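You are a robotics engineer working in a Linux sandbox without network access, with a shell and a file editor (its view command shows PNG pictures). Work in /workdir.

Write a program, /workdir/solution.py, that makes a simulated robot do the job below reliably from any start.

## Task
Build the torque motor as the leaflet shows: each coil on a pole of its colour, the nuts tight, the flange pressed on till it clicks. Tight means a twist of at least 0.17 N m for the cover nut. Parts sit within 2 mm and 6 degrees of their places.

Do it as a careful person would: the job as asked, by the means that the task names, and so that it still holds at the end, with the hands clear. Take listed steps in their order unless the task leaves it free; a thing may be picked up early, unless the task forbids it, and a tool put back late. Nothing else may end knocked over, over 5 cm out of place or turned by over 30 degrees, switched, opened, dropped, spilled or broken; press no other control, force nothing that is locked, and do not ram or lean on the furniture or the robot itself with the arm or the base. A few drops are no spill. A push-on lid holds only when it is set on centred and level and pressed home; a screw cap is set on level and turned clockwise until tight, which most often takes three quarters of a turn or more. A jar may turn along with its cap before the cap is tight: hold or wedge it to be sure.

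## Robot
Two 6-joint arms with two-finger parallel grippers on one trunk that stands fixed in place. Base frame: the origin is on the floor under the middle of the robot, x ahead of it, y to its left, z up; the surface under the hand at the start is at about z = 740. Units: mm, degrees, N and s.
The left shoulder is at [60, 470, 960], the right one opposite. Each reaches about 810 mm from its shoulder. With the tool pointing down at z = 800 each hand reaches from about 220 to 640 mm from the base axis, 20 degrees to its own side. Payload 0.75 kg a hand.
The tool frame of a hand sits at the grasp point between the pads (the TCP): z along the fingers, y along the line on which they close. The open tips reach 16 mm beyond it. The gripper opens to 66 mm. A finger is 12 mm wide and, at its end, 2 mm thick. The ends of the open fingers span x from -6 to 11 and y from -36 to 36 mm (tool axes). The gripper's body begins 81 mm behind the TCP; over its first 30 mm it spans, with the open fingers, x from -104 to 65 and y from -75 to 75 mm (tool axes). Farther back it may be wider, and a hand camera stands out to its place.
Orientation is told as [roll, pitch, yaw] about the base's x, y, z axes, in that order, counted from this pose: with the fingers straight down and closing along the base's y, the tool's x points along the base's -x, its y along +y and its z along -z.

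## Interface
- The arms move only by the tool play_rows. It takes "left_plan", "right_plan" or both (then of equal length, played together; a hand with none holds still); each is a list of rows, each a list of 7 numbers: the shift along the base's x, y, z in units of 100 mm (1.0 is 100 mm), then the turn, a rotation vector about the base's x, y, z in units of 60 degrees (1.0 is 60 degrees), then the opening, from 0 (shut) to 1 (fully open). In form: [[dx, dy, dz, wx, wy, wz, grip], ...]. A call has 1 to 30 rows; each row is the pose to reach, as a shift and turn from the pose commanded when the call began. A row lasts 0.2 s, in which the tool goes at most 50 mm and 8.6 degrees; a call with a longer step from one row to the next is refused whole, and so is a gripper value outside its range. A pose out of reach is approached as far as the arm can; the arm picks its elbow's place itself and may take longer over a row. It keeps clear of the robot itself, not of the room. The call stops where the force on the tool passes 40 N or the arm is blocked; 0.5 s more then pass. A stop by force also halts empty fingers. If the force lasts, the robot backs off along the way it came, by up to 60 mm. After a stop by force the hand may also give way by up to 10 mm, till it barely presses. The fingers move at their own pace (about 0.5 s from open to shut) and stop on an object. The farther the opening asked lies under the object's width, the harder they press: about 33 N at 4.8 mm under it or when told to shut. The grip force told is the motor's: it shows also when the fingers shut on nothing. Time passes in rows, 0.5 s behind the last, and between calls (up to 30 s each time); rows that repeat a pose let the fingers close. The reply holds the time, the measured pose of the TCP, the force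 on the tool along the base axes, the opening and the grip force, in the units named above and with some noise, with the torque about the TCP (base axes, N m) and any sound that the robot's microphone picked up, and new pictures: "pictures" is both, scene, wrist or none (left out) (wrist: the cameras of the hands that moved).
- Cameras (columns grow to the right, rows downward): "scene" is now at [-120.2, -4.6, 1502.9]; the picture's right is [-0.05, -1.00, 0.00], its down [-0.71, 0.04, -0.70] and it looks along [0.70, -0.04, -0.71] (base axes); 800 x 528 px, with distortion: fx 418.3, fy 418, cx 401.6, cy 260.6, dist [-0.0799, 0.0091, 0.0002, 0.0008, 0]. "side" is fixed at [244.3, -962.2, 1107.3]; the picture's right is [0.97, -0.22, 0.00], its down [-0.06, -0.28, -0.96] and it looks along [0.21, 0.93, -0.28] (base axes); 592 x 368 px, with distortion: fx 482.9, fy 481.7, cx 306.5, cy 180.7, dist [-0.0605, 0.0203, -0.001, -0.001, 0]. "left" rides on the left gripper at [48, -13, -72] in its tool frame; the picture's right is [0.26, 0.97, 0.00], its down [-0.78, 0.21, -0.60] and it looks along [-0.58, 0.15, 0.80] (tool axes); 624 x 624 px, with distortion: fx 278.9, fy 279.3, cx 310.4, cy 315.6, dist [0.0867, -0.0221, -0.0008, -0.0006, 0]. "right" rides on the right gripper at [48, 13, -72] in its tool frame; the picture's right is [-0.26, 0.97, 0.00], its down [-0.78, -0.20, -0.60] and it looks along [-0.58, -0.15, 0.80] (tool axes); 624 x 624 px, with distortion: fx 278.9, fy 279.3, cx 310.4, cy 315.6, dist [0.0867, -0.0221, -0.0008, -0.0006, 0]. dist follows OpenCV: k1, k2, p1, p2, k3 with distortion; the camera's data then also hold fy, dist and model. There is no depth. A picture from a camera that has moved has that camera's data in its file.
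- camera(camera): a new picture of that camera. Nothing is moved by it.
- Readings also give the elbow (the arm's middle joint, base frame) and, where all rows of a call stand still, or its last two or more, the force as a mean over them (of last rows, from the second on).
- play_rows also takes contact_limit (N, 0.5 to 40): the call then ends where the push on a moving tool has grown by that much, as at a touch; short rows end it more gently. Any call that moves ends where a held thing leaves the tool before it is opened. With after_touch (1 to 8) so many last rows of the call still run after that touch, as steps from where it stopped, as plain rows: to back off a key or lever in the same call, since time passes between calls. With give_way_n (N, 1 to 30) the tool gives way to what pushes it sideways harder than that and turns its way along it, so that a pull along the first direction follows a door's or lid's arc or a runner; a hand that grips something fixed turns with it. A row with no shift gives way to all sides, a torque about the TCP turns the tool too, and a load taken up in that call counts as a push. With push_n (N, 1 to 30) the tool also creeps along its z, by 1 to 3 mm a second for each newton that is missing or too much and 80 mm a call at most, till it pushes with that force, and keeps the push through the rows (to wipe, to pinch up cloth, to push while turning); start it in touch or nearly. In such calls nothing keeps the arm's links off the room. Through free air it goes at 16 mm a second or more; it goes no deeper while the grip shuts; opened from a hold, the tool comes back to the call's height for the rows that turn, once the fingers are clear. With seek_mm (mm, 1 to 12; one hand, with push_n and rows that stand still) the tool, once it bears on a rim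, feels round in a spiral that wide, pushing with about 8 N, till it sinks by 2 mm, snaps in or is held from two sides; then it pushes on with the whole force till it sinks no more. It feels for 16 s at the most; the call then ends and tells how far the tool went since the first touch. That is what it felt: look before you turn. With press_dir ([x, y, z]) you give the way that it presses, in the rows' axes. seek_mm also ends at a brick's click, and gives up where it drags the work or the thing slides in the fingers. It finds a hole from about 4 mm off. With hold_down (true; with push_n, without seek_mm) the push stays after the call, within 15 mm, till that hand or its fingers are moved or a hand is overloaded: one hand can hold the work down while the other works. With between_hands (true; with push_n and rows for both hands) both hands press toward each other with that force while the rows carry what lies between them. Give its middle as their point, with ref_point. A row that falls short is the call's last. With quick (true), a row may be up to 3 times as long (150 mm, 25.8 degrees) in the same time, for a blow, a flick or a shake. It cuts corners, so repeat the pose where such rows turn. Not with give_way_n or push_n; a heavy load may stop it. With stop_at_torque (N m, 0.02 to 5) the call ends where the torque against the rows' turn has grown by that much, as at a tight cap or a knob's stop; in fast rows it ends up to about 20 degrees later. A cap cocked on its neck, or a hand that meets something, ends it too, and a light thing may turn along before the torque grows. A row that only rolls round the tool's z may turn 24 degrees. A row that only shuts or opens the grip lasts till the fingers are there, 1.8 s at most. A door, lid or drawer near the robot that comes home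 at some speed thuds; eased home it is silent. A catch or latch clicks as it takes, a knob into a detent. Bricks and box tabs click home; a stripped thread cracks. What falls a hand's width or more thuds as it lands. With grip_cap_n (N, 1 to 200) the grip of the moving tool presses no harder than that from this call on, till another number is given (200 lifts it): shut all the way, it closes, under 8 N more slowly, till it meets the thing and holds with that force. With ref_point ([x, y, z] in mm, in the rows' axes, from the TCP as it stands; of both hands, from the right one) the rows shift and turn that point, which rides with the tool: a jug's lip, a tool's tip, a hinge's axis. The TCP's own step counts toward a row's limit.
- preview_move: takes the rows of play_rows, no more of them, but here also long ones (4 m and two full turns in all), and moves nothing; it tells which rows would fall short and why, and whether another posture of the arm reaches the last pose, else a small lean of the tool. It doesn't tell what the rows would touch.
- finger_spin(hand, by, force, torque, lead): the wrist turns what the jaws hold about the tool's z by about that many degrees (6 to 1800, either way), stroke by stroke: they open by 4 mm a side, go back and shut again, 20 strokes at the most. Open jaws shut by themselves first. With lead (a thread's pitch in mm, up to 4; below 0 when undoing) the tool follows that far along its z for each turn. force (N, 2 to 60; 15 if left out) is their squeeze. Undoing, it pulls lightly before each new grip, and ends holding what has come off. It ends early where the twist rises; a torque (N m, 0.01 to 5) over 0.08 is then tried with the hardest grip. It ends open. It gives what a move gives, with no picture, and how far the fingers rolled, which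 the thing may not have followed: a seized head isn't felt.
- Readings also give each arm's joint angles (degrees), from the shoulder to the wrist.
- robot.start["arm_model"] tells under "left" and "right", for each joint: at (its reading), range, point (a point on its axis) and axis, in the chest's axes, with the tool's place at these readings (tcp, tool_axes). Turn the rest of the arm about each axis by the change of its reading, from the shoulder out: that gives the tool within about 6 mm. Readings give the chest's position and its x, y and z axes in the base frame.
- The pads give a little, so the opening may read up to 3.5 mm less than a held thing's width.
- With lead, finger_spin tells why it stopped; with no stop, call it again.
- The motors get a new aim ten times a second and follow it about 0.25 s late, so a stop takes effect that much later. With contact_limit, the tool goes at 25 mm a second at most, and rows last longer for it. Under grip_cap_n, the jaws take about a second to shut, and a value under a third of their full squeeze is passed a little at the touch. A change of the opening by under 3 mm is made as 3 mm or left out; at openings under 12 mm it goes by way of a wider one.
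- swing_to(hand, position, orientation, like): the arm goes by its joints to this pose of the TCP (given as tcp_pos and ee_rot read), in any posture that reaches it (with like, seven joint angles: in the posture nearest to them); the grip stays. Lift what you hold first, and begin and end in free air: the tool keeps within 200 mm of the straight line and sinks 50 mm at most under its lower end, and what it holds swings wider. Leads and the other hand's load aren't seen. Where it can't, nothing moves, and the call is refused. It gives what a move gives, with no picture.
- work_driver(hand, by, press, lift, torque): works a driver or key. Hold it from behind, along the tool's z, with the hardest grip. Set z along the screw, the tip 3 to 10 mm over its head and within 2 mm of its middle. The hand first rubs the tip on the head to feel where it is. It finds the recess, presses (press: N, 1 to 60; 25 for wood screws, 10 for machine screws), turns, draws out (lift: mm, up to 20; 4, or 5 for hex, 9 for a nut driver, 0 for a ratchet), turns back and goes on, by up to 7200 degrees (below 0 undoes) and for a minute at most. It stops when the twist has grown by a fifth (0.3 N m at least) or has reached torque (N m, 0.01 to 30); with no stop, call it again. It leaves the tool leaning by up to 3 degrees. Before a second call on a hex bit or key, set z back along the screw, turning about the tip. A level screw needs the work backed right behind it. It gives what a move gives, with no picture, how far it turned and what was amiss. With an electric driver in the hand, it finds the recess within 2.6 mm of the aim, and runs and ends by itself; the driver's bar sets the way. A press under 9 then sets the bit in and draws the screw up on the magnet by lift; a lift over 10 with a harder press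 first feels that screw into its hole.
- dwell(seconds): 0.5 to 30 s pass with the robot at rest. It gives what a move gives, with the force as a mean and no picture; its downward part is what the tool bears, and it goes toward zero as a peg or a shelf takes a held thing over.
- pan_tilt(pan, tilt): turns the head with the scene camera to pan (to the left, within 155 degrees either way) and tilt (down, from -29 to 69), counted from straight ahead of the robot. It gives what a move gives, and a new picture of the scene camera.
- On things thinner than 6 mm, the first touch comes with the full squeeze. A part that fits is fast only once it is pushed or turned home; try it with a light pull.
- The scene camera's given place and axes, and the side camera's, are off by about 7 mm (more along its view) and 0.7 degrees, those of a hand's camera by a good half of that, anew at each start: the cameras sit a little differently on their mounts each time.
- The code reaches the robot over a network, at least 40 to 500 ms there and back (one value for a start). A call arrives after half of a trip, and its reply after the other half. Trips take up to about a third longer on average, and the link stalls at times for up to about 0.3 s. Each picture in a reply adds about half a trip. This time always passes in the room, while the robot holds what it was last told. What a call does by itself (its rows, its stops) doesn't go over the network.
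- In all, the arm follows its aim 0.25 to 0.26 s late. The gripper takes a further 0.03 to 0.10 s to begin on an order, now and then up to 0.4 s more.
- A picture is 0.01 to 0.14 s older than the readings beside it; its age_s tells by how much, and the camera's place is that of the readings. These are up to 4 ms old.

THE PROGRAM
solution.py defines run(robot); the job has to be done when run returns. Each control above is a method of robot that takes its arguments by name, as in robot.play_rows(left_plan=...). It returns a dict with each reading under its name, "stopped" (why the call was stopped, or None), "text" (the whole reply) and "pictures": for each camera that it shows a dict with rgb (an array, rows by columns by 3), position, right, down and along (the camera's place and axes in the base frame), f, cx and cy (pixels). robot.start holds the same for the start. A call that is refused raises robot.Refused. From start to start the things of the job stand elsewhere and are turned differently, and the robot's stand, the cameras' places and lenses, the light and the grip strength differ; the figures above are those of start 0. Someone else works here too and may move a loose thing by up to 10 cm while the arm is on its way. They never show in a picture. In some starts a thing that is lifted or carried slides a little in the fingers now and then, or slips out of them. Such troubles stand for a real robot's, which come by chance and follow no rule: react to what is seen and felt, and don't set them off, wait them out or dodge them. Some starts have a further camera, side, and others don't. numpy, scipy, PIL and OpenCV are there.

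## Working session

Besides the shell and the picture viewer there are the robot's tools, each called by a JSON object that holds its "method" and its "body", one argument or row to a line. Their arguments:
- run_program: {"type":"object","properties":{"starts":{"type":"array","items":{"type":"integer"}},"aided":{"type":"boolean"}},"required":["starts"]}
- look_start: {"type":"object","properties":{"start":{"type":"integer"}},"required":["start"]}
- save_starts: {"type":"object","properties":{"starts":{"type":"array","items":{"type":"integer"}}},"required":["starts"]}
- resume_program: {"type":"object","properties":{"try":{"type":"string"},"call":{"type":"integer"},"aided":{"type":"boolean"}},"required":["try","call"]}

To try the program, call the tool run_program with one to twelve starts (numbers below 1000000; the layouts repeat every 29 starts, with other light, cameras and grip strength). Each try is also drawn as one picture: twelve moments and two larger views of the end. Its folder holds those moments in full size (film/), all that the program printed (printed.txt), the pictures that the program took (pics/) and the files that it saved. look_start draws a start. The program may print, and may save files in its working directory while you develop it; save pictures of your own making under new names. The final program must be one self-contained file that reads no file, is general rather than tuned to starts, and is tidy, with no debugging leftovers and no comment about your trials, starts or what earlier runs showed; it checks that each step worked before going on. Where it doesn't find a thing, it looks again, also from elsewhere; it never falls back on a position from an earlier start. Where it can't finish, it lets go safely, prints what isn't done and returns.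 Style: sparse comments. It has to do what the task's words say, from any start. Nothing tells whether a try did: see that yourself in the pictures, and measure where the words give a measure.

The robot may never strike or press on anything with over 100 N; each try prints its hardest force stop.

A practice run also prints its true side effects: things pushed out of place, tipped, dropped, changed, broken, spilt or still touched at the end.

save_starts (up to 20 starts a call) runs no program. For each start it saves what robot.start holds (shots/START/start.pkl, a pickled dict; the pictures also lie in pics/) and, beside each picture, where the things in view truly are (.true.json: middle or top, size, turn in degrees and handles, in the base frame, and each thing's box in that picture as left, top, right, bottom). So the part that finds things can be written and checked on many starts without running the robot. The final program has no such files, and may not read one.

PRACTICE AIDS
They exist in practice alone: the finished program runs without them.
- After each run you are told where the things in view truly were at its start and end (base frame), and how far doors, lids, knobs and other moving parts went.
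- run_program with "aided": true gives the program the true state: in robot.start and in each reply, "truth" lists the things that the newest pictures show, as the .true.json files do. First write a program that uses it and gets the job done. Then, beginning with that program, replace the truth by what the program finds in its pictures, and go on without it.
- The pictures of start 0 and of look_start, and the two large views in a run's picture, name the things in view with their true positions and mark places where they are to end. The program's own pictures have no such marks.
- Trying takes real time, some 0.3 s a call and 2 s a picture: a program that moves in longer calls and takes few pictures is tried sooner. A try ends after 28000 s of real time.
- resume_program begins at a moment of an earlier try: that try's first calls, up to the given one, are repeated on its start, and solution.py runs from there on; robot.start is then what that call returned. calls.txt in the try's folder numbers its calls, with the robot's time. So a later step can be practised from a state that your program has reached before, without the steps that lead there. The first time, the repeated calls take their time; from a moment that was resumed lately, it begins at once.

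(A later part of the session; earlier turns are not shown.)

{"method": "run_program", "body": {
  "starts": [67,69,72,73,74,77,79,80,83,86,87,89]
}}

```text
start 67: the program ran to its end; ended at 1744 s after 850 calls; force stops 1, the hardest at 40 N; side effects: none; picture: runs/027_start67/film.png
truly, at the start (base frame, mm): motor stator middle [564.0, -126.0, 776.0], turned 86.0 degrees; red coil middle [606.0, 137.0, 752.0], turned -24.0 degrees; yellow coil middle [349.0, -48.0, 752.0], turned -62.0 degrees; blue coil middle [524.0, 112.0, 752.0], turned 18.0 degrees; red coil middle [397.0, 159.0, 752.0], turned -29.0 degrees; yellow coil middle [398.0, 223.0, 752.0], turned -169.0 degrees; blue coil middle [599.0, 294.0, 752.0], turned -179.0 degrees; ball bearing middle [304.0, 230.0, 745.0], turned -86.0 degrees; magnet rotor middle [307.0, -261.0, 761.0], turned 65.0 degrees; motor cover middle [545.0, -370.0, 750.0], turned -96.0 degrees; output flange middle [676.0, 275.0, 747.0], turned 53.0 degrees; cover nut middle [494.0, 48.0, 749.0], turned -81.0 degrees; cover nut middle [327.0, 30.0, 749.0], turned -131.0 degrees; cover nut middle [373.0, -144.0, 749.0], turned 109.0 degrees
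truly, at the end (base frame, mm): motor stator middle [564.0, -126.0, 776.0], turned 86.0 degrees; red coil middle [566.0, -80.0, 768.0], turned -54.0 degrees; yellow coil middle [525.0, -100.0, 768.0], turned -92.0 degrees; blue coil middle [522.0, -146.0, 768.0], turned -62.0 degrees; red coil middle [560.0, -172.0, 768.0], turned -89.0 degrees; yellow coil middle [602.0, -152.0, 768.0], turned 162.0 degrees; blue coil middle [605.0, -106.0, 768.0], turned 119.0 degrees; ball bearing middle [563.0, -126.0, 789.0], turned -136.0 degrees; magnet rotor middle [564.0, -126.0, 805.0], turned 115.0 degrees; motor cover middle [564.0, -126.0, 806.0], turned -34.0 degrees; output flange middle [564.0, -126.0, 828.0], turned -18.0 degrees; cover nut middle [494.0, -122.0, 810.0], turned 159.0 degrees; cover nut middle [602.0, -68.0, 810.0], turned 128.0 degrees; cover nut middle [595.0, -189.0, 810.0], turned 19.0 degrees; green plug middle [430.0, -568.0, 747.0], turned 1.0 degrees; yellow plug middle [330.0, -668.0, 747.0], turned 1.0 degrees

start 69: the program ran to its end; ended at 1588 s after 822 calls; force stops 5, the hardest at 40 N; side effects: none; picture: runs/027_start69/film.png
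truly, at the start (base frame, mm): motor stator middle [540.0, -31.0, 776.0], turned -85.0 degrees; red coil middle [653.0, 100.0, 752.0], turned -55.0 degrees; yellow coil middle [346.0, 134.0, 752.0], turned -56.0 degrees; blue coil middle [355.0, 51.0, 752.0], turned -89.0 degrees; red coil middle [525.0, -214.0, 752.0], turned 144.0 degrees; yellow coil middle [675.0, 261.0, 752.0], turned 144.0 degrees; blue coil middle [366.0, 228.0, 752.0], turned -54.0 degrees; ball bearing middle [444.0, 133.0, 745.0], turned -154.0 degrees; magnet rotor middle [390.0, -322.0, 761.0], turned 93.0 degrees; motor cover middle [573.0, -344.0, 750.0], turned 173.0 degrees; output flange middle [477.0, 222.0, 747.0], turned 126.0 degrees; cover nut middle [326.0, -200.0, 749.0], turned -171.0 degrees; cover nut middle [641.0, 171.0, 749.0], turned -170.0 degrees; cover nut middle [380.0, -34.0, 749.0], turned -30.0 degrees
truly, at the end (base frame, mm): motor stator middle [540.0, -31.0, 776.0], turned -85.0 degrees; red coil middle [536.0, 15.0, 768.0], turned -45.0 degrees; yellow coil middle [499.0, -11.0, 768.0], turned -67.0 degrees; blue coil middle [502.0, -57.0, 768.0], turned -70.0 degrees; red coil middle [544.0, -77.0, 768.0], turned 154.0 degrees; yellow coil middle [582.0, -51.0, 768.0], turned 154.0 degrees; blue coil middle [578.0, -5.0, 768.0], turned -25.0 degrees; ball bearing middle [540.0, -31.0, 789.0], turned 156.0 degrees; magnet rotor middle [541.0, -31.0, 805.0], turned 63.0 degrees; motor cover middle [540.0, -31.0, 806.0], turned 155.0 degrees; output flange middle [541.0, -31.0, 828.0], turned 147.0 degrees; cover nut middle [610.0, -26.0, 810.0], turned -167.0 degrees; cover nut middle [510.0, -94.0, 810.0], turned 112.0 degrees; cover nut middle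 [501.0, 26.0, 810.0], turned -43.0 degrees; green plug middle [480.0, -568.0, 747.0], turned 1.0 degrees; yellow plug middle [380.0, -668.0, 747.0], turned 1.0 degrees

start 72: the program ran to its end; ended at 1487 s after 685 calls; force stops 0; side effects: none; picture: runs/027_start72/film.png
truly, at the start (base frame, mm): motor stator middle [535.0, 16.0, 776.0], turned -138.0 degrees; red coil middle [359.0, 180.0, 752.0], turned -49.0 degrees; yellow coil middle [343.0, 261.0, 752.0], turned -10.0 degrees; blue coil middle [361.0, -81.0, 752.0], turned 98.0 degrees; red coil middle [293.0, -62.0, 752.0], turned 30.0 degrees; yellow coil middle [546.0, 270.0, 752.0], turned -101.0 degrees; blue coil middle [272.0, 53.0, 752.0], turned 78.0 degrees; ball bearing middle [325.0, 7.0, 745.0], turned 88.0 degrees; magnet rotor middle [305.0, -258.0, 761.0], turned -56.0 degrees; motor cover middle [552.0, -221.0, 750.0], turned -86.0 degrees; output flange middle [580.0, 363.0, 747.0], turned -109.0 degrees; cover nut middle [636.0, 203.0, 749.0], turned -106.0 degrees; cover nut middle [335.0, 76.0, 749.0], turned -117.0 degrees; cover nut middle [412.0, 176.0, 749.0], turned -158.0 degrees
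truly, at the end (base frame, mm): motor stator middle [536.0, 14.0, 776.0], turned -139.0 degrees; red coil middle [571.0, 45.0, 768.0], turned -120.0 degrees; yellow coil middle [545.0, -31.0, 768.0], turned -81.0 degrees; blue coil middle [579.0, 0.0, 768.0], turned 148.0 degrees; red coil middle [501.0, -16.0, 768.0], turned 30.0 degrees; yellow coil middle [527.0, 59.0, 768.0], turned -102.0 degrees; blue coil middle [492.0, 29.0, 768.0], turned 98.0 degrees; ball bearing middle [536.0, 14.0, 789.0], turned 69.0 degrees; magnet rotor middle [536.0, 14.0, 805.0], turned -97.0 degrees; motor cover middle [536.0, 15.0, 806.0], turned -19.0 degrees; output flange middle [536.0, 14.0, 828.0], turned -99.0 degrees; cover nut middle [467.0, 1.0, 810.0], turned -150.0 degrees; cover nut middle [582.0, -39.0, 810.0], turned -154.0 degrees; cover nut middle [559.0, 80.0, 810.0], turned 126.0 degrees; green plug middle [430.0, -518.0, 747.0], turned 1.0 degrees; yellow plug middle [330.0, -618.0, 747.0], turned 1.0 degrees

start 73: the program ran to its end; ended at 724 s after 471 calls; force stops 0; side effects: none; picture: runs/027_start73/film.png
truly, at the start (base frame, mm): motor stator middle [585.0, -50.0, 776.0], turned -159.0 degrees; red coil middle [311.0, 43.0, 752.0], turned 44.0 degrees; yellow coil middle [373.0, 151.0, 752.0], turned -52.0 degrees; blue coil middle [579.0, 100.0, 752.0], turned 32.0 degrees; red coil middle [439.0, -11.0, 752.0], turned 87.0 degrees; yellow coil middle [368.0, -75.0, 752.0], turned 51.0 degrees; blue coil middle [676.0, 212.0, 752.0], turned 27.0 degrees; ball bearing middle [371.0, 236.0, 745.0], turned -157.0 degrees; magnet rotor middle [410.0, -265.0, 761.0], turned -99.0 degrees; motor cover middle [598.0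, -284.0, 750.0], turned -175.0 degrees; output flange middle [447.0, 168.0, 747.0], turned -34.0 degrees; cover nut middle [634.0, 119.0, 749.0], turned 11.0 degrees; cover nut middle [350.0, -149.0, 749.0], turned 139.0 degrees; cover nut middle [303.0, -200.0, 749.0], turned 36.0 degrees
truly, at the end (base frame, mm): motor stator middle [585.0, -50.0, 776.0], turned -159.0 degrees; red coil middle [628.0, -34.0, 768.0], turned -28.0 degrees; yellow coil middle [592.0, -5.0, 768.0], turned -2.0 degrees; blue coil middle [549.0, -22.0, 768.0], turned 42.0 degrees; red coil middle [542.0, -67.0, 768.0], turned 107.0 degrees; yellow coil middle [577.0, -96.0, 768.0], turned -9.0 degrees; blue coil middle [620.0, -79.0, 768.0], turned -14.0 degrees; ball bearing middle [585.0, -50.0, 789.0], turned 161.0 degrees; magnet rotor middle [585.0, -50.0, 805.0], turned -139.0 degrees; motor cover middle [585.0, -50.0, 806.0], turned -159.0 degrees; output flange middle [447.0, 168.0, 747.0], turned -34.0 degrees; cover nut middle [629.0, 4.0, 816.0], turned 32.0 degrees; cover nut middle [350.0, -149.0, 749.0], turned 139.0 degrees; cover nut middle [303.0, -200.0, 749.0], turned 36.0 degrees; green plug middle [480.0, -568.0, 747.0], turned 1.0 degrees; yellow plug middle [380.0, -668.0, 747.0], turned 1.0 degrees
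Gave up because no hand can turn a nut. Not done: cover nut, cover nut, cover nut, output flange

start 74: the program ran to its end; ended at 1619 s after 803 calls; force stops 1, the hardest at 40 N; side effects: none; picture: runs/027_start74/film.png
truly, at the start (base frame, mm): motor stator middle [433.0, -58.0, 776.0], turned 79.0 degrees; red coil middle [599.0, 287.0, 752.0], turned -97.0 degrees; yellow coil middle [455.0, 338.0, 752.0], turned 165.0 degrees; blue coil middle [449.0, 75.0, 752.0], turned -73.0 degrees; red coil middle [581.0, -62.0, 752.0], turned -160.0 degrees; yellow coil middle [514.0, 181.0, 752.0], turned -156.0 degrees; blue coil middle [552.0, 125.0, 752.0], turned 154.0 degrees; ball bearing middle [595.0, 19.0, 745.0], turned -146.0 degrees; magnet rotor middle [363.0, -302.0, 761.0], turned -91.0 degrees; motor cover middle [597.0, -393.0, 750.0], turned 118.0 degrees; output flange middle [388.0, 259.0, 747.0], turned -179.0 degrees; cover nut middle [615.0, 174.0, 749.0], turned -108.0 degrees; cover nut middle [291.0, -197.0, 749.0], turned 8.0 degrees; cover nut middle [436.0, 172.0, 749.0], turned -11.0 degrees; green plug middle [430.0, -568.0, 747.0], turned 1.0 degrees; orange plug middle [480.0, -598.0, 747.0], turned 1.0 degrees
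truly, at the end (base frame, mm): motor stator middle [432.0, -58.0, 776.0], turned 79.0 degrees; red coil middle [441.0, -13.0, 768.0], turned -119.0 degrees; yellow coil middle [467.0, -89.0, 768.0], turned 102.0 degrees; blue coil middle [476.0, -44.0, 768.0], turned -82.0 degrees; red coil middle [423.0, -103.0, 768.0], turned 169.0 degrees; yellow coil middle [398.0, -28.0, 768.0], turned 144.0 degrees; blue coil middle [389.0, -73.0, 768.0], turned 133.0 degrees; ball bearing middle [432.0, -58.0, 789.0], turned -146.0 degrees; magnet rotor middle [432.0, -59.0, 805.0], turned -73.0 degrees; motor cover middle [432.0, -59.0, 806.0], turned -161.0 degrees; output flange middle [432.0, -59.0, 828.0], turned 111.0 degrees; cover nut middle [455.0, -125.0, 810.0], turned 91.0 degrees; cover nut middle [479.0, -6.0, 810.0], turned 30.0 degrees; cover nut middle [364.0, -44.0, 810.0], turned 124.0 degrees; green plug middle [430.0, -568.0, 747.0], turned 1.0 degrees; yellow plug middle [330.0, -668.0, 747.0], turned 1.0 degrees

start 77: the program ran to its end; ended at 1543 s after 841 calls; force stops 0; side effects: none; picture: runs/027_start77/film.png
truly, at the start (base frame, mm): motor stator middle [474.0, -159.0, 776.0], turned 97.0 degrees; red coil middle [577.0, 33.0, 752.0], turned -144.0 degrees; yellow coil middle [427.0, 30.0, 752.0], turned -31.0 degrees; blue coil middle [330.0, 215.0, 752.0], turned 22.0 degrees; red coil middle [591.0, -27.0, 752.0], turned -149.0 degrees; yellow coil middle [605.0, -171.0, 752.0], turned -61.0 degrees; blue coil middle [416.0, 147.0, 752.0], turned -81.0 degrees; ball bearing middle [617.0, 175.0, 745.0], turned -80.0 degrees; magnet rotor middle [362.0, -406.0, 761.0], turned -176.0 degrees; motor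 cover middle [537.0, -362.0, 750.0], turned -100.0 degrees; output flange middle [493.0, 201.0, 747.0], turned -129.0 degrees; cover nut middle [353.0, 7.0, 749.0], turned 15.0 degrees; cover nut middle [362.0, 65.0, 749.0], turned -58.0 degrees; cover nut middle [500.0, 6.0, 749.0], turned 0.0 degrees; leaflet middle [751.0, -176.0, 873.0], turned -88.0 degrees
truly, at the end (base frame, mm): motor stator middle [472.0, -160.0, 776.0], turned 98.0 degrees; red coil middle [466.0, -115.0, 768.0], turned -154.0 degrees; yellow coil middle [514.0, -178.0, 768.0], turned -13.0 degrees; blue coil middle [508.0, -132.0, 768.0], turned 62.0 degrees; red coil middle [478.0, -206.0, 768.0], turned 81.0 degrees; yellow coil middle [430.0, -143.0, 768.0], turned -50.0 degrees; blue coil middle [436.0, -188.0, 768.0], turned -151.0 degrees; ball bearing middle [472.0, -160.0, 789.0], turned -153.0 degrees; magnet rotor middle [472.0, -160.0, 805.0], turned -166.0 degrees; motor cover middle [472.0, -161.0, 806.0], turned -22.0 degrees; output flange middle [472.0, -160.0, 828.0], turned -119.0 degrees; cover nut middle [498.0, -96.0, 810.0], turned -41.0 degrees; cover nut middle [402.0, -170.0, 810.0], turned 175.0 degrees; cover nut middle [514.0, -216.0, 810.0], turned 163.0 degrees; green plug middle [430.0, -668.0, 747.0], turned 1.0 degrees; orange plug middle [480.0, -698.0, 747.0], turned 1.0 degrees

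start 79: the program ran to its end; ended at 1517 s after 674 calls; force stops 0; side effects: none; picture: runs/027_start79/film.png
truly, at the start (base frame, mm): motor stator middle [535.0, 63.0, 776.0], turned -90.0 degrees; red coil middle [625.0, 208.0, 752.0], turned 40.0 degrees; yellow coil middle [540.0, 300.0, 752.0], turned 140.0 degrees; blue coil middle [387.0, 137.0, 752.0], turned -59.0 degrees; red coil middle [661.0, 143.0, 752.0], turned 72.0 degrees; yellow coil middle [452.0, 229.0, 752.0], turned 79.0 degrees; blue coil middle [647.0, 368.0, 752.0], turned -136.0 degrees; ball bearing middle [370.0, 440.0, 745.0], turned 32.0 degrees; magnet rotor middle [382.0, -227.0, 761.0], turned -34.0 degrees; motor cover middle [588.0, -164.0, 750.0], turned 18.0 degrees; output flange middle [548.0, 396.0, 747.0], turned 42.0 degrees; cover nut middle [376.0, -22.0, 749.0], turned 168.0 degrees; cover nut middle [414.0, 279.0, 749.0], turned 79.0 degrees; cover nut middle [349.0, 296.0, 749.0], turned 168.0 degrees
truly, at the end (base frame, mm): motor stator middle [535.0, 64.0, 776.0], turned -89.0 degrees; red coil middle [535.0, 110.0, 768.0], turned 20.0 degrees; yellow coil middle [495.0, 86.0, 768.0], turned 100.0 degrees; blue coil middle [575.0, 87.0, 768.0], turned -119.0 degrees; red coil middle [536.0, 18.0, 768.0], turned 23.0 degrees; yellow coil middle [575.0, 41.0, 768.0], turned 130.0 degrees; blue coil middle [496.0, 40.0, 768.0], turned -165.0 degrees; ball bearing middle [536.0, 64.0, 789.0], turned -66.0 degrees; magnet rotor middle [535.0, 64.0, 805.0], turned 6.0 degrees; motor cover middle [536.0, 63.0, 806.0], turned 31.0 degrees; output flange middle [535.0, 64.0, 828.0], turned -28.0 degrees; cover nut middle [605.0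, 65.0, 810.0], turned 123.0 degrees; cover nut middle [501.0, 2.0, 810.0], turned 70.0 degrees; cover nut middle [499.0, 124.0, 810.0], turned 122.0 degrees; yellow plug middle [380.0, -568.0, 747.0], turned 1.0 degrees; green plug middle [480.0, -468.0, 747.0], turned 1.0 degrees

start 80: the program ran to its end; ended at 972 s after 628 calls; force stops 10, the hardest at 40 N; side effects: none; picture: runs/027_start80/film.png
truly, at the start (base frame, mm): motor stator middle [615.0, -68.0, 776.0], turned 4.0 degrees; red coil middle [380.0, 356.0, 752.0], turned 70.0 degrees; yellow coil middle [350.0, 234.0, 752.0], turned 146.0 degrees; blue coil middle [478.0, 13.0, 752.0], turned 17.0 degrees; red coil middle [482.0, 300.0, 752.0], turned -179.0 degrees; yellow coil middle [400.0, 98.0, 752.0], turned 129.0 degrees; blue coil middle [633.0, 163.0, 752.0], turned -172.0 degrees; ball bearing middle [404.0, 183.0, 745.0], turned 179.0 degrees; magnet rotor middle [417.0, -208.0, 761.0], turned 179.0 degrees; motor cover middle [605.0, -283.0, 750.0], turned 80.0 degrees; output flange middle [485.0, 135.0, 747.0], turned -91.0 degrees; cover nut middle [465.0, -52.0, 749.0], turned 154.0 degrees; cover nut middle [385.0, -59.0, 749.0], turned -86.0 degrees; cover nut middle [425.0, 26.0, 749.0], turned 92.0 degrees; green plug middle [480.0, -518.0, 747.0], turned 1.0 degrees
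truly, at the end (base frame, mm): motor stator middle [615.0, -68.0, 776.0], turned 4.0 degrees; red coil middle [569.0, -71.0, 768.0], turned 60.0 degrees; yellow coil middle [635.0, -26.0, 768.0], turned 147.0 degrees; blue coil middle [640.0, -106.0, 768.0], turned -23.0 degrees; red coil middle [661.0, -65.0, 768.0], turned 141.0 degrees; yellow coil middle [595.0, -109.0, 768.0], turned 78.0 degrees; blue coil middle [589.0, -30.0, 768.0], turned 79.0 degrees; ball bearing middle [615.0, -68.0, 789.0], turned 119.0 degrees; magnet rotor middle [606.0, -73.0, 815.0], turned 138.0 degrees; motor cover middle [605.0, -283.0, 750.0], turned 80.0 degrees; output flange middle [485.0, 135.0, 747.0], turned -91.0 degrees; cover nut middle [465.0, -52.0, 749.0], turned 154.0 degrees; cover nut middle [385.0, -59.0, 749.0], turned -86.0 degrees; cover nut middle [425.0, 26.0, 749.0], turned 92.0 degrees; yellow plug middle [380.0, -618.0, 747.0], turned 1.0 degrees; green plug middle [480.0, -518.0, 747.0], turned 1.0 degrees
Gave up because the right hand did not see the stator. Not done: magnet rotor, motor cover, cover nut, cover nut, cover nut, output flange

start 83: the program ran to its end; ended at 1677 s after 826 calls; force stops 6, the hardest at 40 N; side effects: none; picture: runs/027_start83/film.png
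truly, at the start (base frame, mm): motor stator middle [571.0, -4.0, 776.0], turned -11.0 degrees; red coil middle [530.0, 389.0, 752.0], turned -49.0 degrees; yellow coil middle [408.0, 26.0, 752.0], turned -32.0 degrees; blue coil middle [383.0, 93.0, 752.0], turned -7.0 degrees; red coil middle [605.0, 146.0, 752.0], turned 106.0 degrees; yellow coil middle [516.0, 192.0, 752.0], turned 169.0 degrees; blue coil middle [457.0, 168.0, 752.0], turned 130.0 degrees; ball bearing middle [403.0, 348.0, 745.0], turned 10.0 degrees; magnet rotor middle [436.0, -265.0, 761.0], turned 41.0 degrees; motor cover middle [664.0, -253.0, 750.0], turned -63.0 degrees; output flange middle [621.0, 314.0, 747.0], turned -63.0 degrees; cover nut middle [392.0, 268.0, 749.0], turned 84.0 degrees; cover nut middle [395.0, 172.0, 749.0], turned 4.0 degrees; cover nut middle [383.0, -33.0, 749.0], turned -158.0 degrees; leaflet middle [783.0, 99.0, 873.0], turned -90.0 degrees
truly, at the end (base frame, mm): motor stator middle [570.0, -6.0, 776.0], turned -12.0 degrees; red coil middle [615.0, -16.0, 768.0], turned -109.0 degrees; yellow coil middle [539.0, -40.0, 768.0], turned 13.0 degrees; blue coil middle [584.0, -50.0, 768.0], turned 10.0 degrees; red coil middle [525.0, 4.0, 768.0], turned 75.0 degrees; yellow coil middle [601.0, 28.0, 768.0], turned -172.0 degrees; blue coil middle [556.0, 38.0, 768.0], turned 178.0 degrees; ball bearing middle [570.0, -6.0, 789.0], turned -61.0 degrees; magnet rotor middle [570.0, -6.0, 805.0], turned 89.0 degrees; motor cover middle [570.0, -6.0, 806.0], turned -13.0 degrees; output flange middle [570.0, -6.0, 828.0], turned -51.0 degrees; cover nut middle [503.0, -27.0, 810.0], turned -33.0 degrees; cover nut middle [585.0, 62.0, 810.0], turned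 -69.0 degrees; cover nut middle [621.0, -53.0, 810.0], turned 122.0 degrees; yellow plug middle [430.0, -618.0, 747.0], turned 1.0 degrees; green plug middle [530.0, -518.0, 747.0], turned 1.0 degrees

start 86: the program ran to its end; ended at 1436 s after 771 calls; force stops 0; side effects: none; picture: runs/027_start86/film.png
truly, at the start (base frame, mm): motor stator middle [465.0, 22.0, 776.0], turned -90.0 degrees; red coil middle [649.0, 329.0, 752.0], turned 1.0 degrees; yellow coil middle [504.0, 215.0, 752.0], turned 52.0 degrees; blue coil middle [594.0, 144.0, 752.0], turned -87.0 degrees; red coil middle [425.0, -167.0, 752.0], turned 20.0 degrees; yellow coil middle [612.0, 247.0, 752.0], turned 103.0 degrees; blue coil middle [527.0, 300.0, 752.0], turned 154.0 degrees; ball bearing middle [307.0, 406.0, 745.0], turned -99.0 degrees; magnet rotor middle [329.0, -295.0, 761.0], turned -144.0 degrees; motor cover middle [557.0, -363.0, 750.0], turned 107.0 degrees; output flange middle [342.0, 186.0, 747.0], turned -67.0 degrees; cover nut middle [587.0, 4.0, 749.0], turned 101.0 degrees; cover nut middle [328.0, -121.0, 749.0], turned -30.0 degrees; cover nut middle [416.0, 327.0, 749.0], turned -126.0 degrees
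truly, at the end (base frame, mm): motor stator middle [464.0, 24.0, 776.0], turned -89.0 degrees; red coil middle [463.0, 70.0, 768.0], turned -28.0 degrees; yellow coil middle [424.0, 46.0, 768.0], turned 43.0 degrees; blue coil middle [504.0, 47.0, 768.0], turned -116.0 degrees; red coil middle [466.0, -22.0, 768.0], turned 32.0 degrees; yellow coil middle [505.0, 2.0, 768.0], turned 84.0 degrees; blue coil middle [425.0, 0.0, 768.0], turned 155.0 degrees; ball bearing middle [465.0, 24.0, 789.0], turned -55.0 degrees; magnet rotor middle [465.0, 24.0, 805.0], turned -173.0 degrees; motor cover middle [465.0, 23.0, 806.0], turned 151.0 degrees; output flange middle [465.0, 24.0, 828.0], turned -127.0 degrees; cover nut middle [534.0, 25.0, 810.0], turned 156.0 degrees; cover nut middle [431.0, -38.0, 810.0], turned -70.0 degrees; cover nut middle [428.0, 83.0, 810.0], turned 127.0 degrees; green plug middle [430.0, -518.0, 747.0], turned 1.0 degrees; yellow plug middle [330.0, -618.0, 747.0], turned 1.0 degrees

start 87: the program ran to its end; ended at 1272 s after 700 calls; force stops 0; side effects: none; picture: runs/027_start87/film.png
truly, at the start (base frame, mm): motor stator middle [465.0, -78.0, 776.0], turned -96.0 degrees; red coil middle [294.0, -125.0, 752.0], turned 9.0 degrees; yellow coil middle [286.0, 25.0, 752.0], turned 116.0 degrees; blue coil middle [597.0, 82.0, 752.0], turned -95.0 degrees; red coil middle [554.0, 195.0, 752.0], turned -66.0 degrees; yellow coil middle [477.0, 59.0, 752.0], turned 175.0 degrees; blue coil middle [337.0, 81.0, 752.0], turned -31.0 degrees; ball bearing middle [436.0, 218.0, 745.0], turned 1.0 degrees; magnet rotor middle [336.0, -271.0, 761.0], turned -173.0 degrees; motor cover middle [547.0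, -330.0, 750.0], turned -102.0 degrees; output flange middle [632.0, -84.0, 747.0], turned -3.0 degrees; cover nut middle [402.0, 58.0, 749.0], turned -72.0 degrees; cover nut middle [622.0, -169.0, 749.0], turned -144.0 degrees; cover nut middle [409.0, 132.0, 749.0], turned 145.0 degrees
truly, at the end (base frame, mm): motor stator middle [465.0, -79.0, 776.0], turned -97.0 degrees; red coil middle [459.0, -124.0, 768.0], turned -14.0 degrees; yellow coil middle [501.0, -106.0, 768.0], turned 59.0 degrees; blue coil middle [507.0, -60.0, 768.0], turned -105.0 degrees; red coil middle [470.0, -33.0, 768.0], turned -105.0 degrees; yellow coil middle [428.0, -51.0, 768.0], turned 135.0 degrees; blue coil middle [423.0, -97.0, 768.0], turned -2.0 degrees; ball bearing middle [465.0, -78.0, 789.0], turned -46.0 degrees; magnet rotor middle [465.0, -78.0, 805.0], turned -114.0 degrees; motor cover middle [465.0, -79.0, 806.0], turned -96.0 degrees; output flange middle [465.0, -78.0, 828.0], turned 58.0 degrees; cover nut middle [534.0, -87.0, 810.0], turned -118.0 degrees; cover nut middle [423.0, -135.0, 810.0], turned 51.0 degrees; cover nut middle [437.0, -14.0, 810.0], turned 104.0 degrees; green plug middle [430.0, -618.0, 747.0], turned 1.0 degrees; orange plug middle [480.0, -648.0, 747.0], turned 1.0 degrees

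start 89: the program ran to its end; ended at 1249 s after 662 calls; force stops 0; side effects: none; picture: runs/027_start89/film.png
truly, at the start (base frame, mm): motor stator middle [472.0, 111.0, 776.0], turned -83.0 degrees; red coil middle [458.0, 245.0, 752.0], turned -74.0 degrees; yellow coil middle [662.0, 383.0, 752.0], turned -85.0 degrees; blue coil middle [308.0, 144.0, 752.0], turned 157.0 degrees; red coil middle [616.0, 279.0, 752.0], turned -27.0 degrees; yellow coil middle [456.0, 388.0, 752.0], turned -133.0 degrees; blue coil middle [522.0, 306.0, 752.0], turned 143.0 degrees; ball bearing middle [609.0, 209.0, 745.0], turned 58.0 degrees; magnet rotor middle [328.0, -89.0, 761.0], turned -94.0 degrees; motor cover middle [532.0, -221.0, 750.0], turned 146.0 degrees; output flange middle [351.0, 426.0, 747.0], turned 109.0 degrees; cover nut middle [604.0, 121.0, 749.0], turned 61.0 degrees; cover nut middle [306.0, 37.0, 749.0], turned -23.0 degrees; cover nut middle [353.0, 325.0, 749.0], turned -109.0 degrees; green plug middle [430.0, -418.0, 747.0], turned 1.0 degrees
truly, at the end (base frame, mm): motor stator middle [472.0, 112.0, 776.0], turned -82.0 degrees; red coil middle [466.0, 157.0, 768.0], turned -83.0 degrees; yellow coil middle [514.0, 94.0, 768.0], turned -96.0 degrees; blue coil middle [435.0, 83.0, 768.0], turned 148.0 degrees; red coil middle [478.0, 66.0, 768.0], turned 4.0 degrees; yellow coil middle [429.0, 129.0, 768.0], turned -172.0 degrees; blue coil middle [508.0, 140.0, 768.0], turned 134.0 degrees; ball bearing middle [472.0, 112.0, 789.0], turned 49.0 degrees; magnet rotor middle [472.0, 112.0, 805.0], turned -53.0 degrees; motor cover middle [472.0, 111.0, 806.0], turned 158.0 degrees; output flange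 middle [472.0, 112.0, 828.0], turned 79.0 degrees; cover nut middle [445.0, 47.0, 810.0], turned 5.0 degrees; cover nut middle [541.0, 121.0, 810.0], turned -38.0 degrees; cover nut middle [429.0, 167.0, 810.0], turned -143.0 degrees; yellow plug middle [330.0, -518.0, 747.0], turned 1.0 degrees; blue plug middle [380.0, -548.0, 747.0], turned 1.0 degrees
```

```bash
cd /workdir; grep -H -E "TROUBLE|left the tool|confirm.*False|Error" runs/027*/out.txt | cut -c6-160; n=$(grep -n "===== magnet" runs/027_start80/out.txt | cut -d: -f1); tail -n +$n runs/027_start80/out.txt | cut -c1-190 | head -130
```

```text
027_start67/out.txt:[281 511s]   confirm blue coil left False [597.59 299.91] [0. 0.]
027_start73/out.txt:[401 572s] TROUBLE Trouble no hand can turn a nut
027_start73/out.txt:[415 607s] TROUBLE Trouble no hand can turn a nut
027_start73/out.txt:[428 634s] TROUBLE Trouble no hand can turn a nut
027_start73/out.txt:[441 662s] TROUBLE Trouble no hand can turn a nut
027_start73/out.txt:[454 688s] TROUBLE Trouble no hand can turn a nut
027_start73/out.txt:[467 716s] TROUBLE Trouble no hand can turn a nut
027_start74/out.txt:[131 246s]   confirm yellow coil left False [460.81 334.19] [0. 0.]
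027_start77/out.txt:[100 172s] TROUBLE Trouble the fingers did not get around the red coil
027_start77/out.txt:[344 547s] STOPPED stopped in row 5 (right hand): the held thing left the tool; the commanded pose is now the measured one
027_start77/out.txt:[551 928s] STOPPED stopped in row 3 (right hand): the held thing left the tool; the commanded pose is now the measured one
027_start80/out.txt:[163 281s]   confirm yellow coil left False [348.84 237.27] [0. 0.]
027_start80/out.txt:[534 749s] TROUBLE Trouble the magnet rotor did not go on
027_start80/out.txt:[556 798s] TROUBLE Trouble the right hand did not see the stator
027_start80/out.txt:[573 839s] TROUBLE Trouble the right hand did not see the stator
027_start80/out.txt:[590 881s] TROUBLE Trouble the right hand did not see the stator
027_start80/out.txt:[607 922s] TROUBLE Trouble the right hand did not see the stator
027_start80/out.txt:[624 964s] TROUBLE Trouble the right hand did not see the stator
027_start83/out.txt:[122 222s]   confirm yellow coil right False [410.58  28.34] [0. 0.]
027_start83/out.txt:[216 373s] STOPPED stopped in row 7 (right hand): the held thing left the tool; the commanded pose is now the measured one
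027_start83/out.txt:[380 624s] STOPPED stopped in row 3 (right hand): the held thing left the tool; the commanded pose is now the measured one
027_start86/out.txt:[238 352s]   confirm ball bearing left False [301.95 403.22] [0. 0.]
027_start86/out.txt:[586 1059s] STOPPED stopped in row 3 (left hand): the held thing left the tool; the commanded pose is now the measured one
027_start89/out.txt:[117 194s]   confirm yellow coil left False [665.57 380.82] [0. 0.]
[363 572s] ===== magnet rotor
[363 572s]   plan magnet rotor right lean 40 take 80 give 40 cost 62.3 [ 424.83 -205.72] seat [0. 0. 0.] cpu 0.1
[365 578s]   confirm magnet rotor right True [ 424.83 -205.72] [-3.11 -0.26]
[365 578s]   plan magnet rotor right lean 40 take 80 give 40 cost 62.3 [ 421.73 -205.98] seat [0. 0. 0.] cpu 0.1
[367 584s]   locate magnet rotor t [ 420.97 -205.36  738.88] tilt [-0.23  0.13] yaw -0.0 sup 0.84/262 
[368 586s]   settle 0.7 0 [-1.09 -0.22  0.33] [0.1  0.16 0.15]
[370 588s]   settle 0.5 1 [ 0.01  0.12 -0.6 ] [ 0.29  0.09 -0.35]
[374 596s]   held magnet rotor t [616.69 -66.17 828.42] tilt [-0.17  0.12] yaw -39.8 sup 0.48/257 
[374 596s]   sight motor stator t [619.38 -63.15 739.59] tilt [0.06 0.04] yaw 4.3 sup 0.69/42 
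[376 598s]   held magnet rotor t [618.78 -63.8  815.56] tilt [ 0.2  -0.15] yaw -39.8 sup 0.50/257 
[376 598s]   sight motor stator t [619.19 -62.94 739.52] tilt [0.16 0.15] yaw 4.5 sup 0.59/37 
[385 606s]   settle 1.0 8 [-0.3  -0.32  0.36] [ 0.08 -0.01  0.06]
[385 606s]     hover 65.5 [ 0.13 -0.01 68.36] 
[386 607s]     press 6.9 [-1.13  0.07 63.18] 
[387 608s]     press 4.7 [-1.89  0.44 60.74] 
[387 608s]     enter 65.5 [-1.89  0.44 60.74] True
[394 614s]   settle 0.5 7 [0.24 0.18 0.28] [0.18 0.05 0.19]
[394 614s]     hover 55.5 [ 0.75  0.46 58.28] 
[395 614s]     press 6.8 [ 1.19 -0.1  58.  ] 
[396 615s]     press 9.5 [ 0.95 -0.54 55.11] 
[397 617s] STOPPED stopped in row 3 (right hand): the force on the tool passed its limit at 40 N (the readings are from after the stop); the commande
[406 625s]   settle 1.5 10 [-0.54 -0.9  -2.21] [-0.21  0.46  0.19]
[406 625s]     hover 55.5 [-1.97 -1.7  55.79] 
[407 626s]     press 3.3 [-1.52 -2.01 55.86] 
[408 627s]     press 4 [-2.1  -0.92 55.35] 
[409 628s]     press 4 [-0.87 -2.07 55.58] 
[410 629s]     press 4 [-2.11 -0.3  55.38] 
[411 630s]     press 4 [ 0.3  -2.28 55.62] 
[412 631s]     press 4 [-1.61  1.27 55.64] 
[413 632s]     press 4 [ 0.76 -2.18 55.65] 
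[414 633s]     press 4 [-1.37  1.72 55.76] 
[415 634s]     press 4 [ 1.87 -1.59 56.21] 
[416 635s]     press 4 [ 0.1   3.74 57.2 ] 
[417 636s]     press 4 [ 4.24 -1.35 57.44] 
[417 636s]     feel 55.5 [ 4.24 -1.35 57.44] 
[419 638s] STOPPED stopped in row 2 (right hand): the force on the tool passed its limit at 40 N (the readings are from after the stop); the commande
[425 643s]   settle 0.9 8 [-0.33 -0.08 -1.4 ] [-0.11  0.3   1.17]
[425 643s]     hover 55.5 [-1.71 -0.91 56.6 ] 
[426 644s]     press 4.1 [-2.25 -0.32 56.87] 
[427 645s]     press 7 [-3.74  1.7  56.94] 
[428 646s]     press 7 [-0.5  -3.48 56.76] 
[429 647s]     press 7 [-2.91  0.03 56.12] 
[430 648s]     press 7 [ 0.53 -2.74 57.01] 
[431 649s]     press 7 [-2.55  1.81 56.7 ] 
[432 650s]     press 7 [ 1.29 -2.53 57.32] 
[433 651s]     press 7 [-2.29  2.94 56.62] 
[434 652s]     press 7 [ 2.34 -2.88 56.76] 
[435 653s]     press 7 [-0.64  1.74 55.55] 
[436 654s]     press 7 [ 2.75 -0.79 56.47] 
[436 654s]     feel 55.5 [ 2.75 -0.79 56.47] 
[436 654s]     enter 55.5 [ 2.75 -0.79 56.47] False
[436 654s]     run [ 2.75 -0.79 56.47] False
[438 657s]   held magnet rotor t [615.93 -65.45 795.85] tilt [-0.45  0.77] yaw -39.8 sup 0.47/257 
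[438 657s]   sight motor stator t [619.87 -63.24 739.67] tilt [-0.17 -0.08] yaw 4.5 sup 0.42/50 
[447 666s]   settle 1.2 9 [-0.18 -0.66 -1.73] [-0.18  0.14 -0.13]
[447 666s]     hover 65.5 [ 0.28 -0.34 66.27] 
[448 667s]     press 4.8 [ 0.38  0.21 67.06] 
[449 668s]     press 8.6 [ 1.02  0.5  67.4 ] 
[454 672s] STOPPED stopped in row 1 (right hand): the force on the tool passed its limit at 40 N (the readings are from after the stop); the commande
[456 675s] STOPPED stopped in row 1 (right hand): the force on the tool passed its limit at 40 N (the readings are from after the stop); the commande
[463 680s]   settle 1.6 14 [-0.66 -0.53 -2.37] [-0.2   0.24  0.07]
[463 680s]     hover 65.5 [-2.1  -1.35 65.63] 
[464 681s]     press 3.1 [-1.86 -0.9  66.33] 
[465 682s]     press 4 [-4.04  1.71 65.83] 
[466 683s]     press 4 [ 0.65 -3.42 67.06] 
[467 684s]     press 4 [-2.63  1.8  66.71] 
[468 685s]     press 4 [ 1.83 -3.48 67.52] 
[469 686s]     press 4 [-1.73  2.2  67.07] 
[470 687s]     press 4 [ 2.26 -2.83 67.67] 
[471 688s]     press 4 [-1.55  3.1  67.59] 
[472 689s]     press 4 [ 2.43 -2.62 67.85] 
[473 690s]     press 4 [-0.3   3.2  68.55] 
[474 691s]     press 4 [ 3.65 -2.41 68.71] 
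[474 691s]     feel 65.5 [ 3.65 -2.41 68.71] 
[476 693s] STOPPED stopped in row 1 (right hand): the force on the tool passed its limit at 40 N (the readings are from after the stop); the commande
[476 693s]   settle 0.9 2 [ 0.07  0.04 -1.37] [0.16 0.01 1.45]
[476 693s]     hover 65.5 [-1.33 -0.84 66.63] 
[478 695s]     press 4.1 [-1.17 -0.72 66.57] 
[479 696s]     press 7 [-2.95  1.95 66.66] 
[480 697s]     press 7 [-1.26 -3.39 64.2 ] 
[481 698s]     press 7 [-4.81  1.64 63.91] 
[482 699s]     press 7 [ 0.61 -3.09 65.09] 
[483 700s]     press 7 [-1.79  2.67 65.69] 
[484 701s]     press 7 [ 1.53 -2.41 65.48] 
[485 702s]     press 7 [-1.02  3.76 66.38] 
[486 703s]     press 7 [ 2.09 -1.22 66.13] 
[487 704s]     press 7 [-1.35  3.59 65.91] 
[488 705s]     press 7 [ 3.91 -1.45 67.1 ] 
[488 705s]     feel 65.5 [ 3.91 -1.45 67.1 ] 
[488 705s]     enter 65.5 [ 3.91 -1.45 67.1 ] False
[488 705s]     run [ 3.91 -1.45 67.1 ] False
[490 707s]   held magnet rotor t [619.6  -64.03 807.76] tilt [-0.2   0.62] yaw -39.7 sup 0.72/258 
[490 707s]   sight motor stator t [619.56 -62.87 739.19] tilt [0.  0.1] yaw 4.7 sup 0.51/63 
[497 713s]   settle 0.6 7 [-0.19 -0.19 -0.01] [ 0.42 -0.19  0.2 ]
[497 713s]     hover 65.5 [ 0.27  0.1  67.99] 
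[498 714s]     press 6.5 [-0.22  0.56 67.1 ] 
[499 715s]     press 8.6 [-0.86  1.   66.3 ] 
[503 718s] STOPPED stopped in row 1 (right hand): the force on the tool passed its limit at 40 N (the readings are from after the stop); the commande
[507 722s]   settle 0.7 8 [ 0.12  0.01 -0.96] [ 0.05 -0.13  0.73]
[507 722s]     hover 65.5 [-1.27 -0.86 67.04] 
[508 723s]     press 4.5 [-2.57 -1.44 65.59] 
[509 724s]     press 4 [-5.    1.54 65.45] 
[510 725s]     press 4 [-1.3  -3.88 65.76] 
[511 726s]     press 4 [-3.51  1.98 66.45] 
[512 727s]     press 4 [-0.12 -2.5  66.86] 
[513 728s]     press 4 [-2.98  3.01 67.  ] 
[514 729s]     press 4 [ 1.51 -2.09 67.83] 
[515 730s]     press 4 [-0.55  3.97 68.85] 
[516 731s]     press 4 [ 2.2  -1.27 68.23] 
[517 733s]     press 4 [-1.22  4.28 68.24] 
[518 734s]     press 4 [ 3.54 -1.26 69.07] 
[518 734s]     feel 65.5 [ 3.54 -1.26 69.07] 
[522 737s]   settle 1.0 4 [0.53 0.2  0.35] [ 0.21 -0.26  1.4 ]
[522 737s]     hover 65.5 [-0.87 -0.71 68.35] 
[523 738s]     press 5.9 [-1.74 -0.38 68.49] 
[524 738s]     press 7 [-3.38  2.39 68.5 ] 
[525 740s]     press 7 [-0.56 -3.98 68.12] 
[526 741s]     press 7 [-4.28  1.68 67.91] 
[527 742s]     press 7 [ 0.35 -2.9  68.82] 
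[528 743s]     press 7 [-2.6   1.77 68.71] 
[529 744s]     press 7 [ 1.51 -2.65 69.54] 
[530 745s]     press 7 [-2.2   2.88 69.23] 
[531 746s]     press 7 [ 1.75 -2.27 69.86] 
[532 747s]     press 7 [-1.42  4.21 70.22] 
[533 748s]     press 7 [ 3.51 -1.51 71.37] 
[533 748s]     feel 65.5 [ 3.51 -1.51 71.37] 
[533 748s]     enter 65.5 [ 3.51 -1.51 71.37] False
[533 748s]     run [ 3.51 -1.51 71.37] False
[534 749s] TROUBLE Trouble the magnet rotor did not go on
[536 753s] STOPPED stopped in row 8 (right hand): the force on the tool passed its limit at 40 N (the readings are from after the stop); the commande
```

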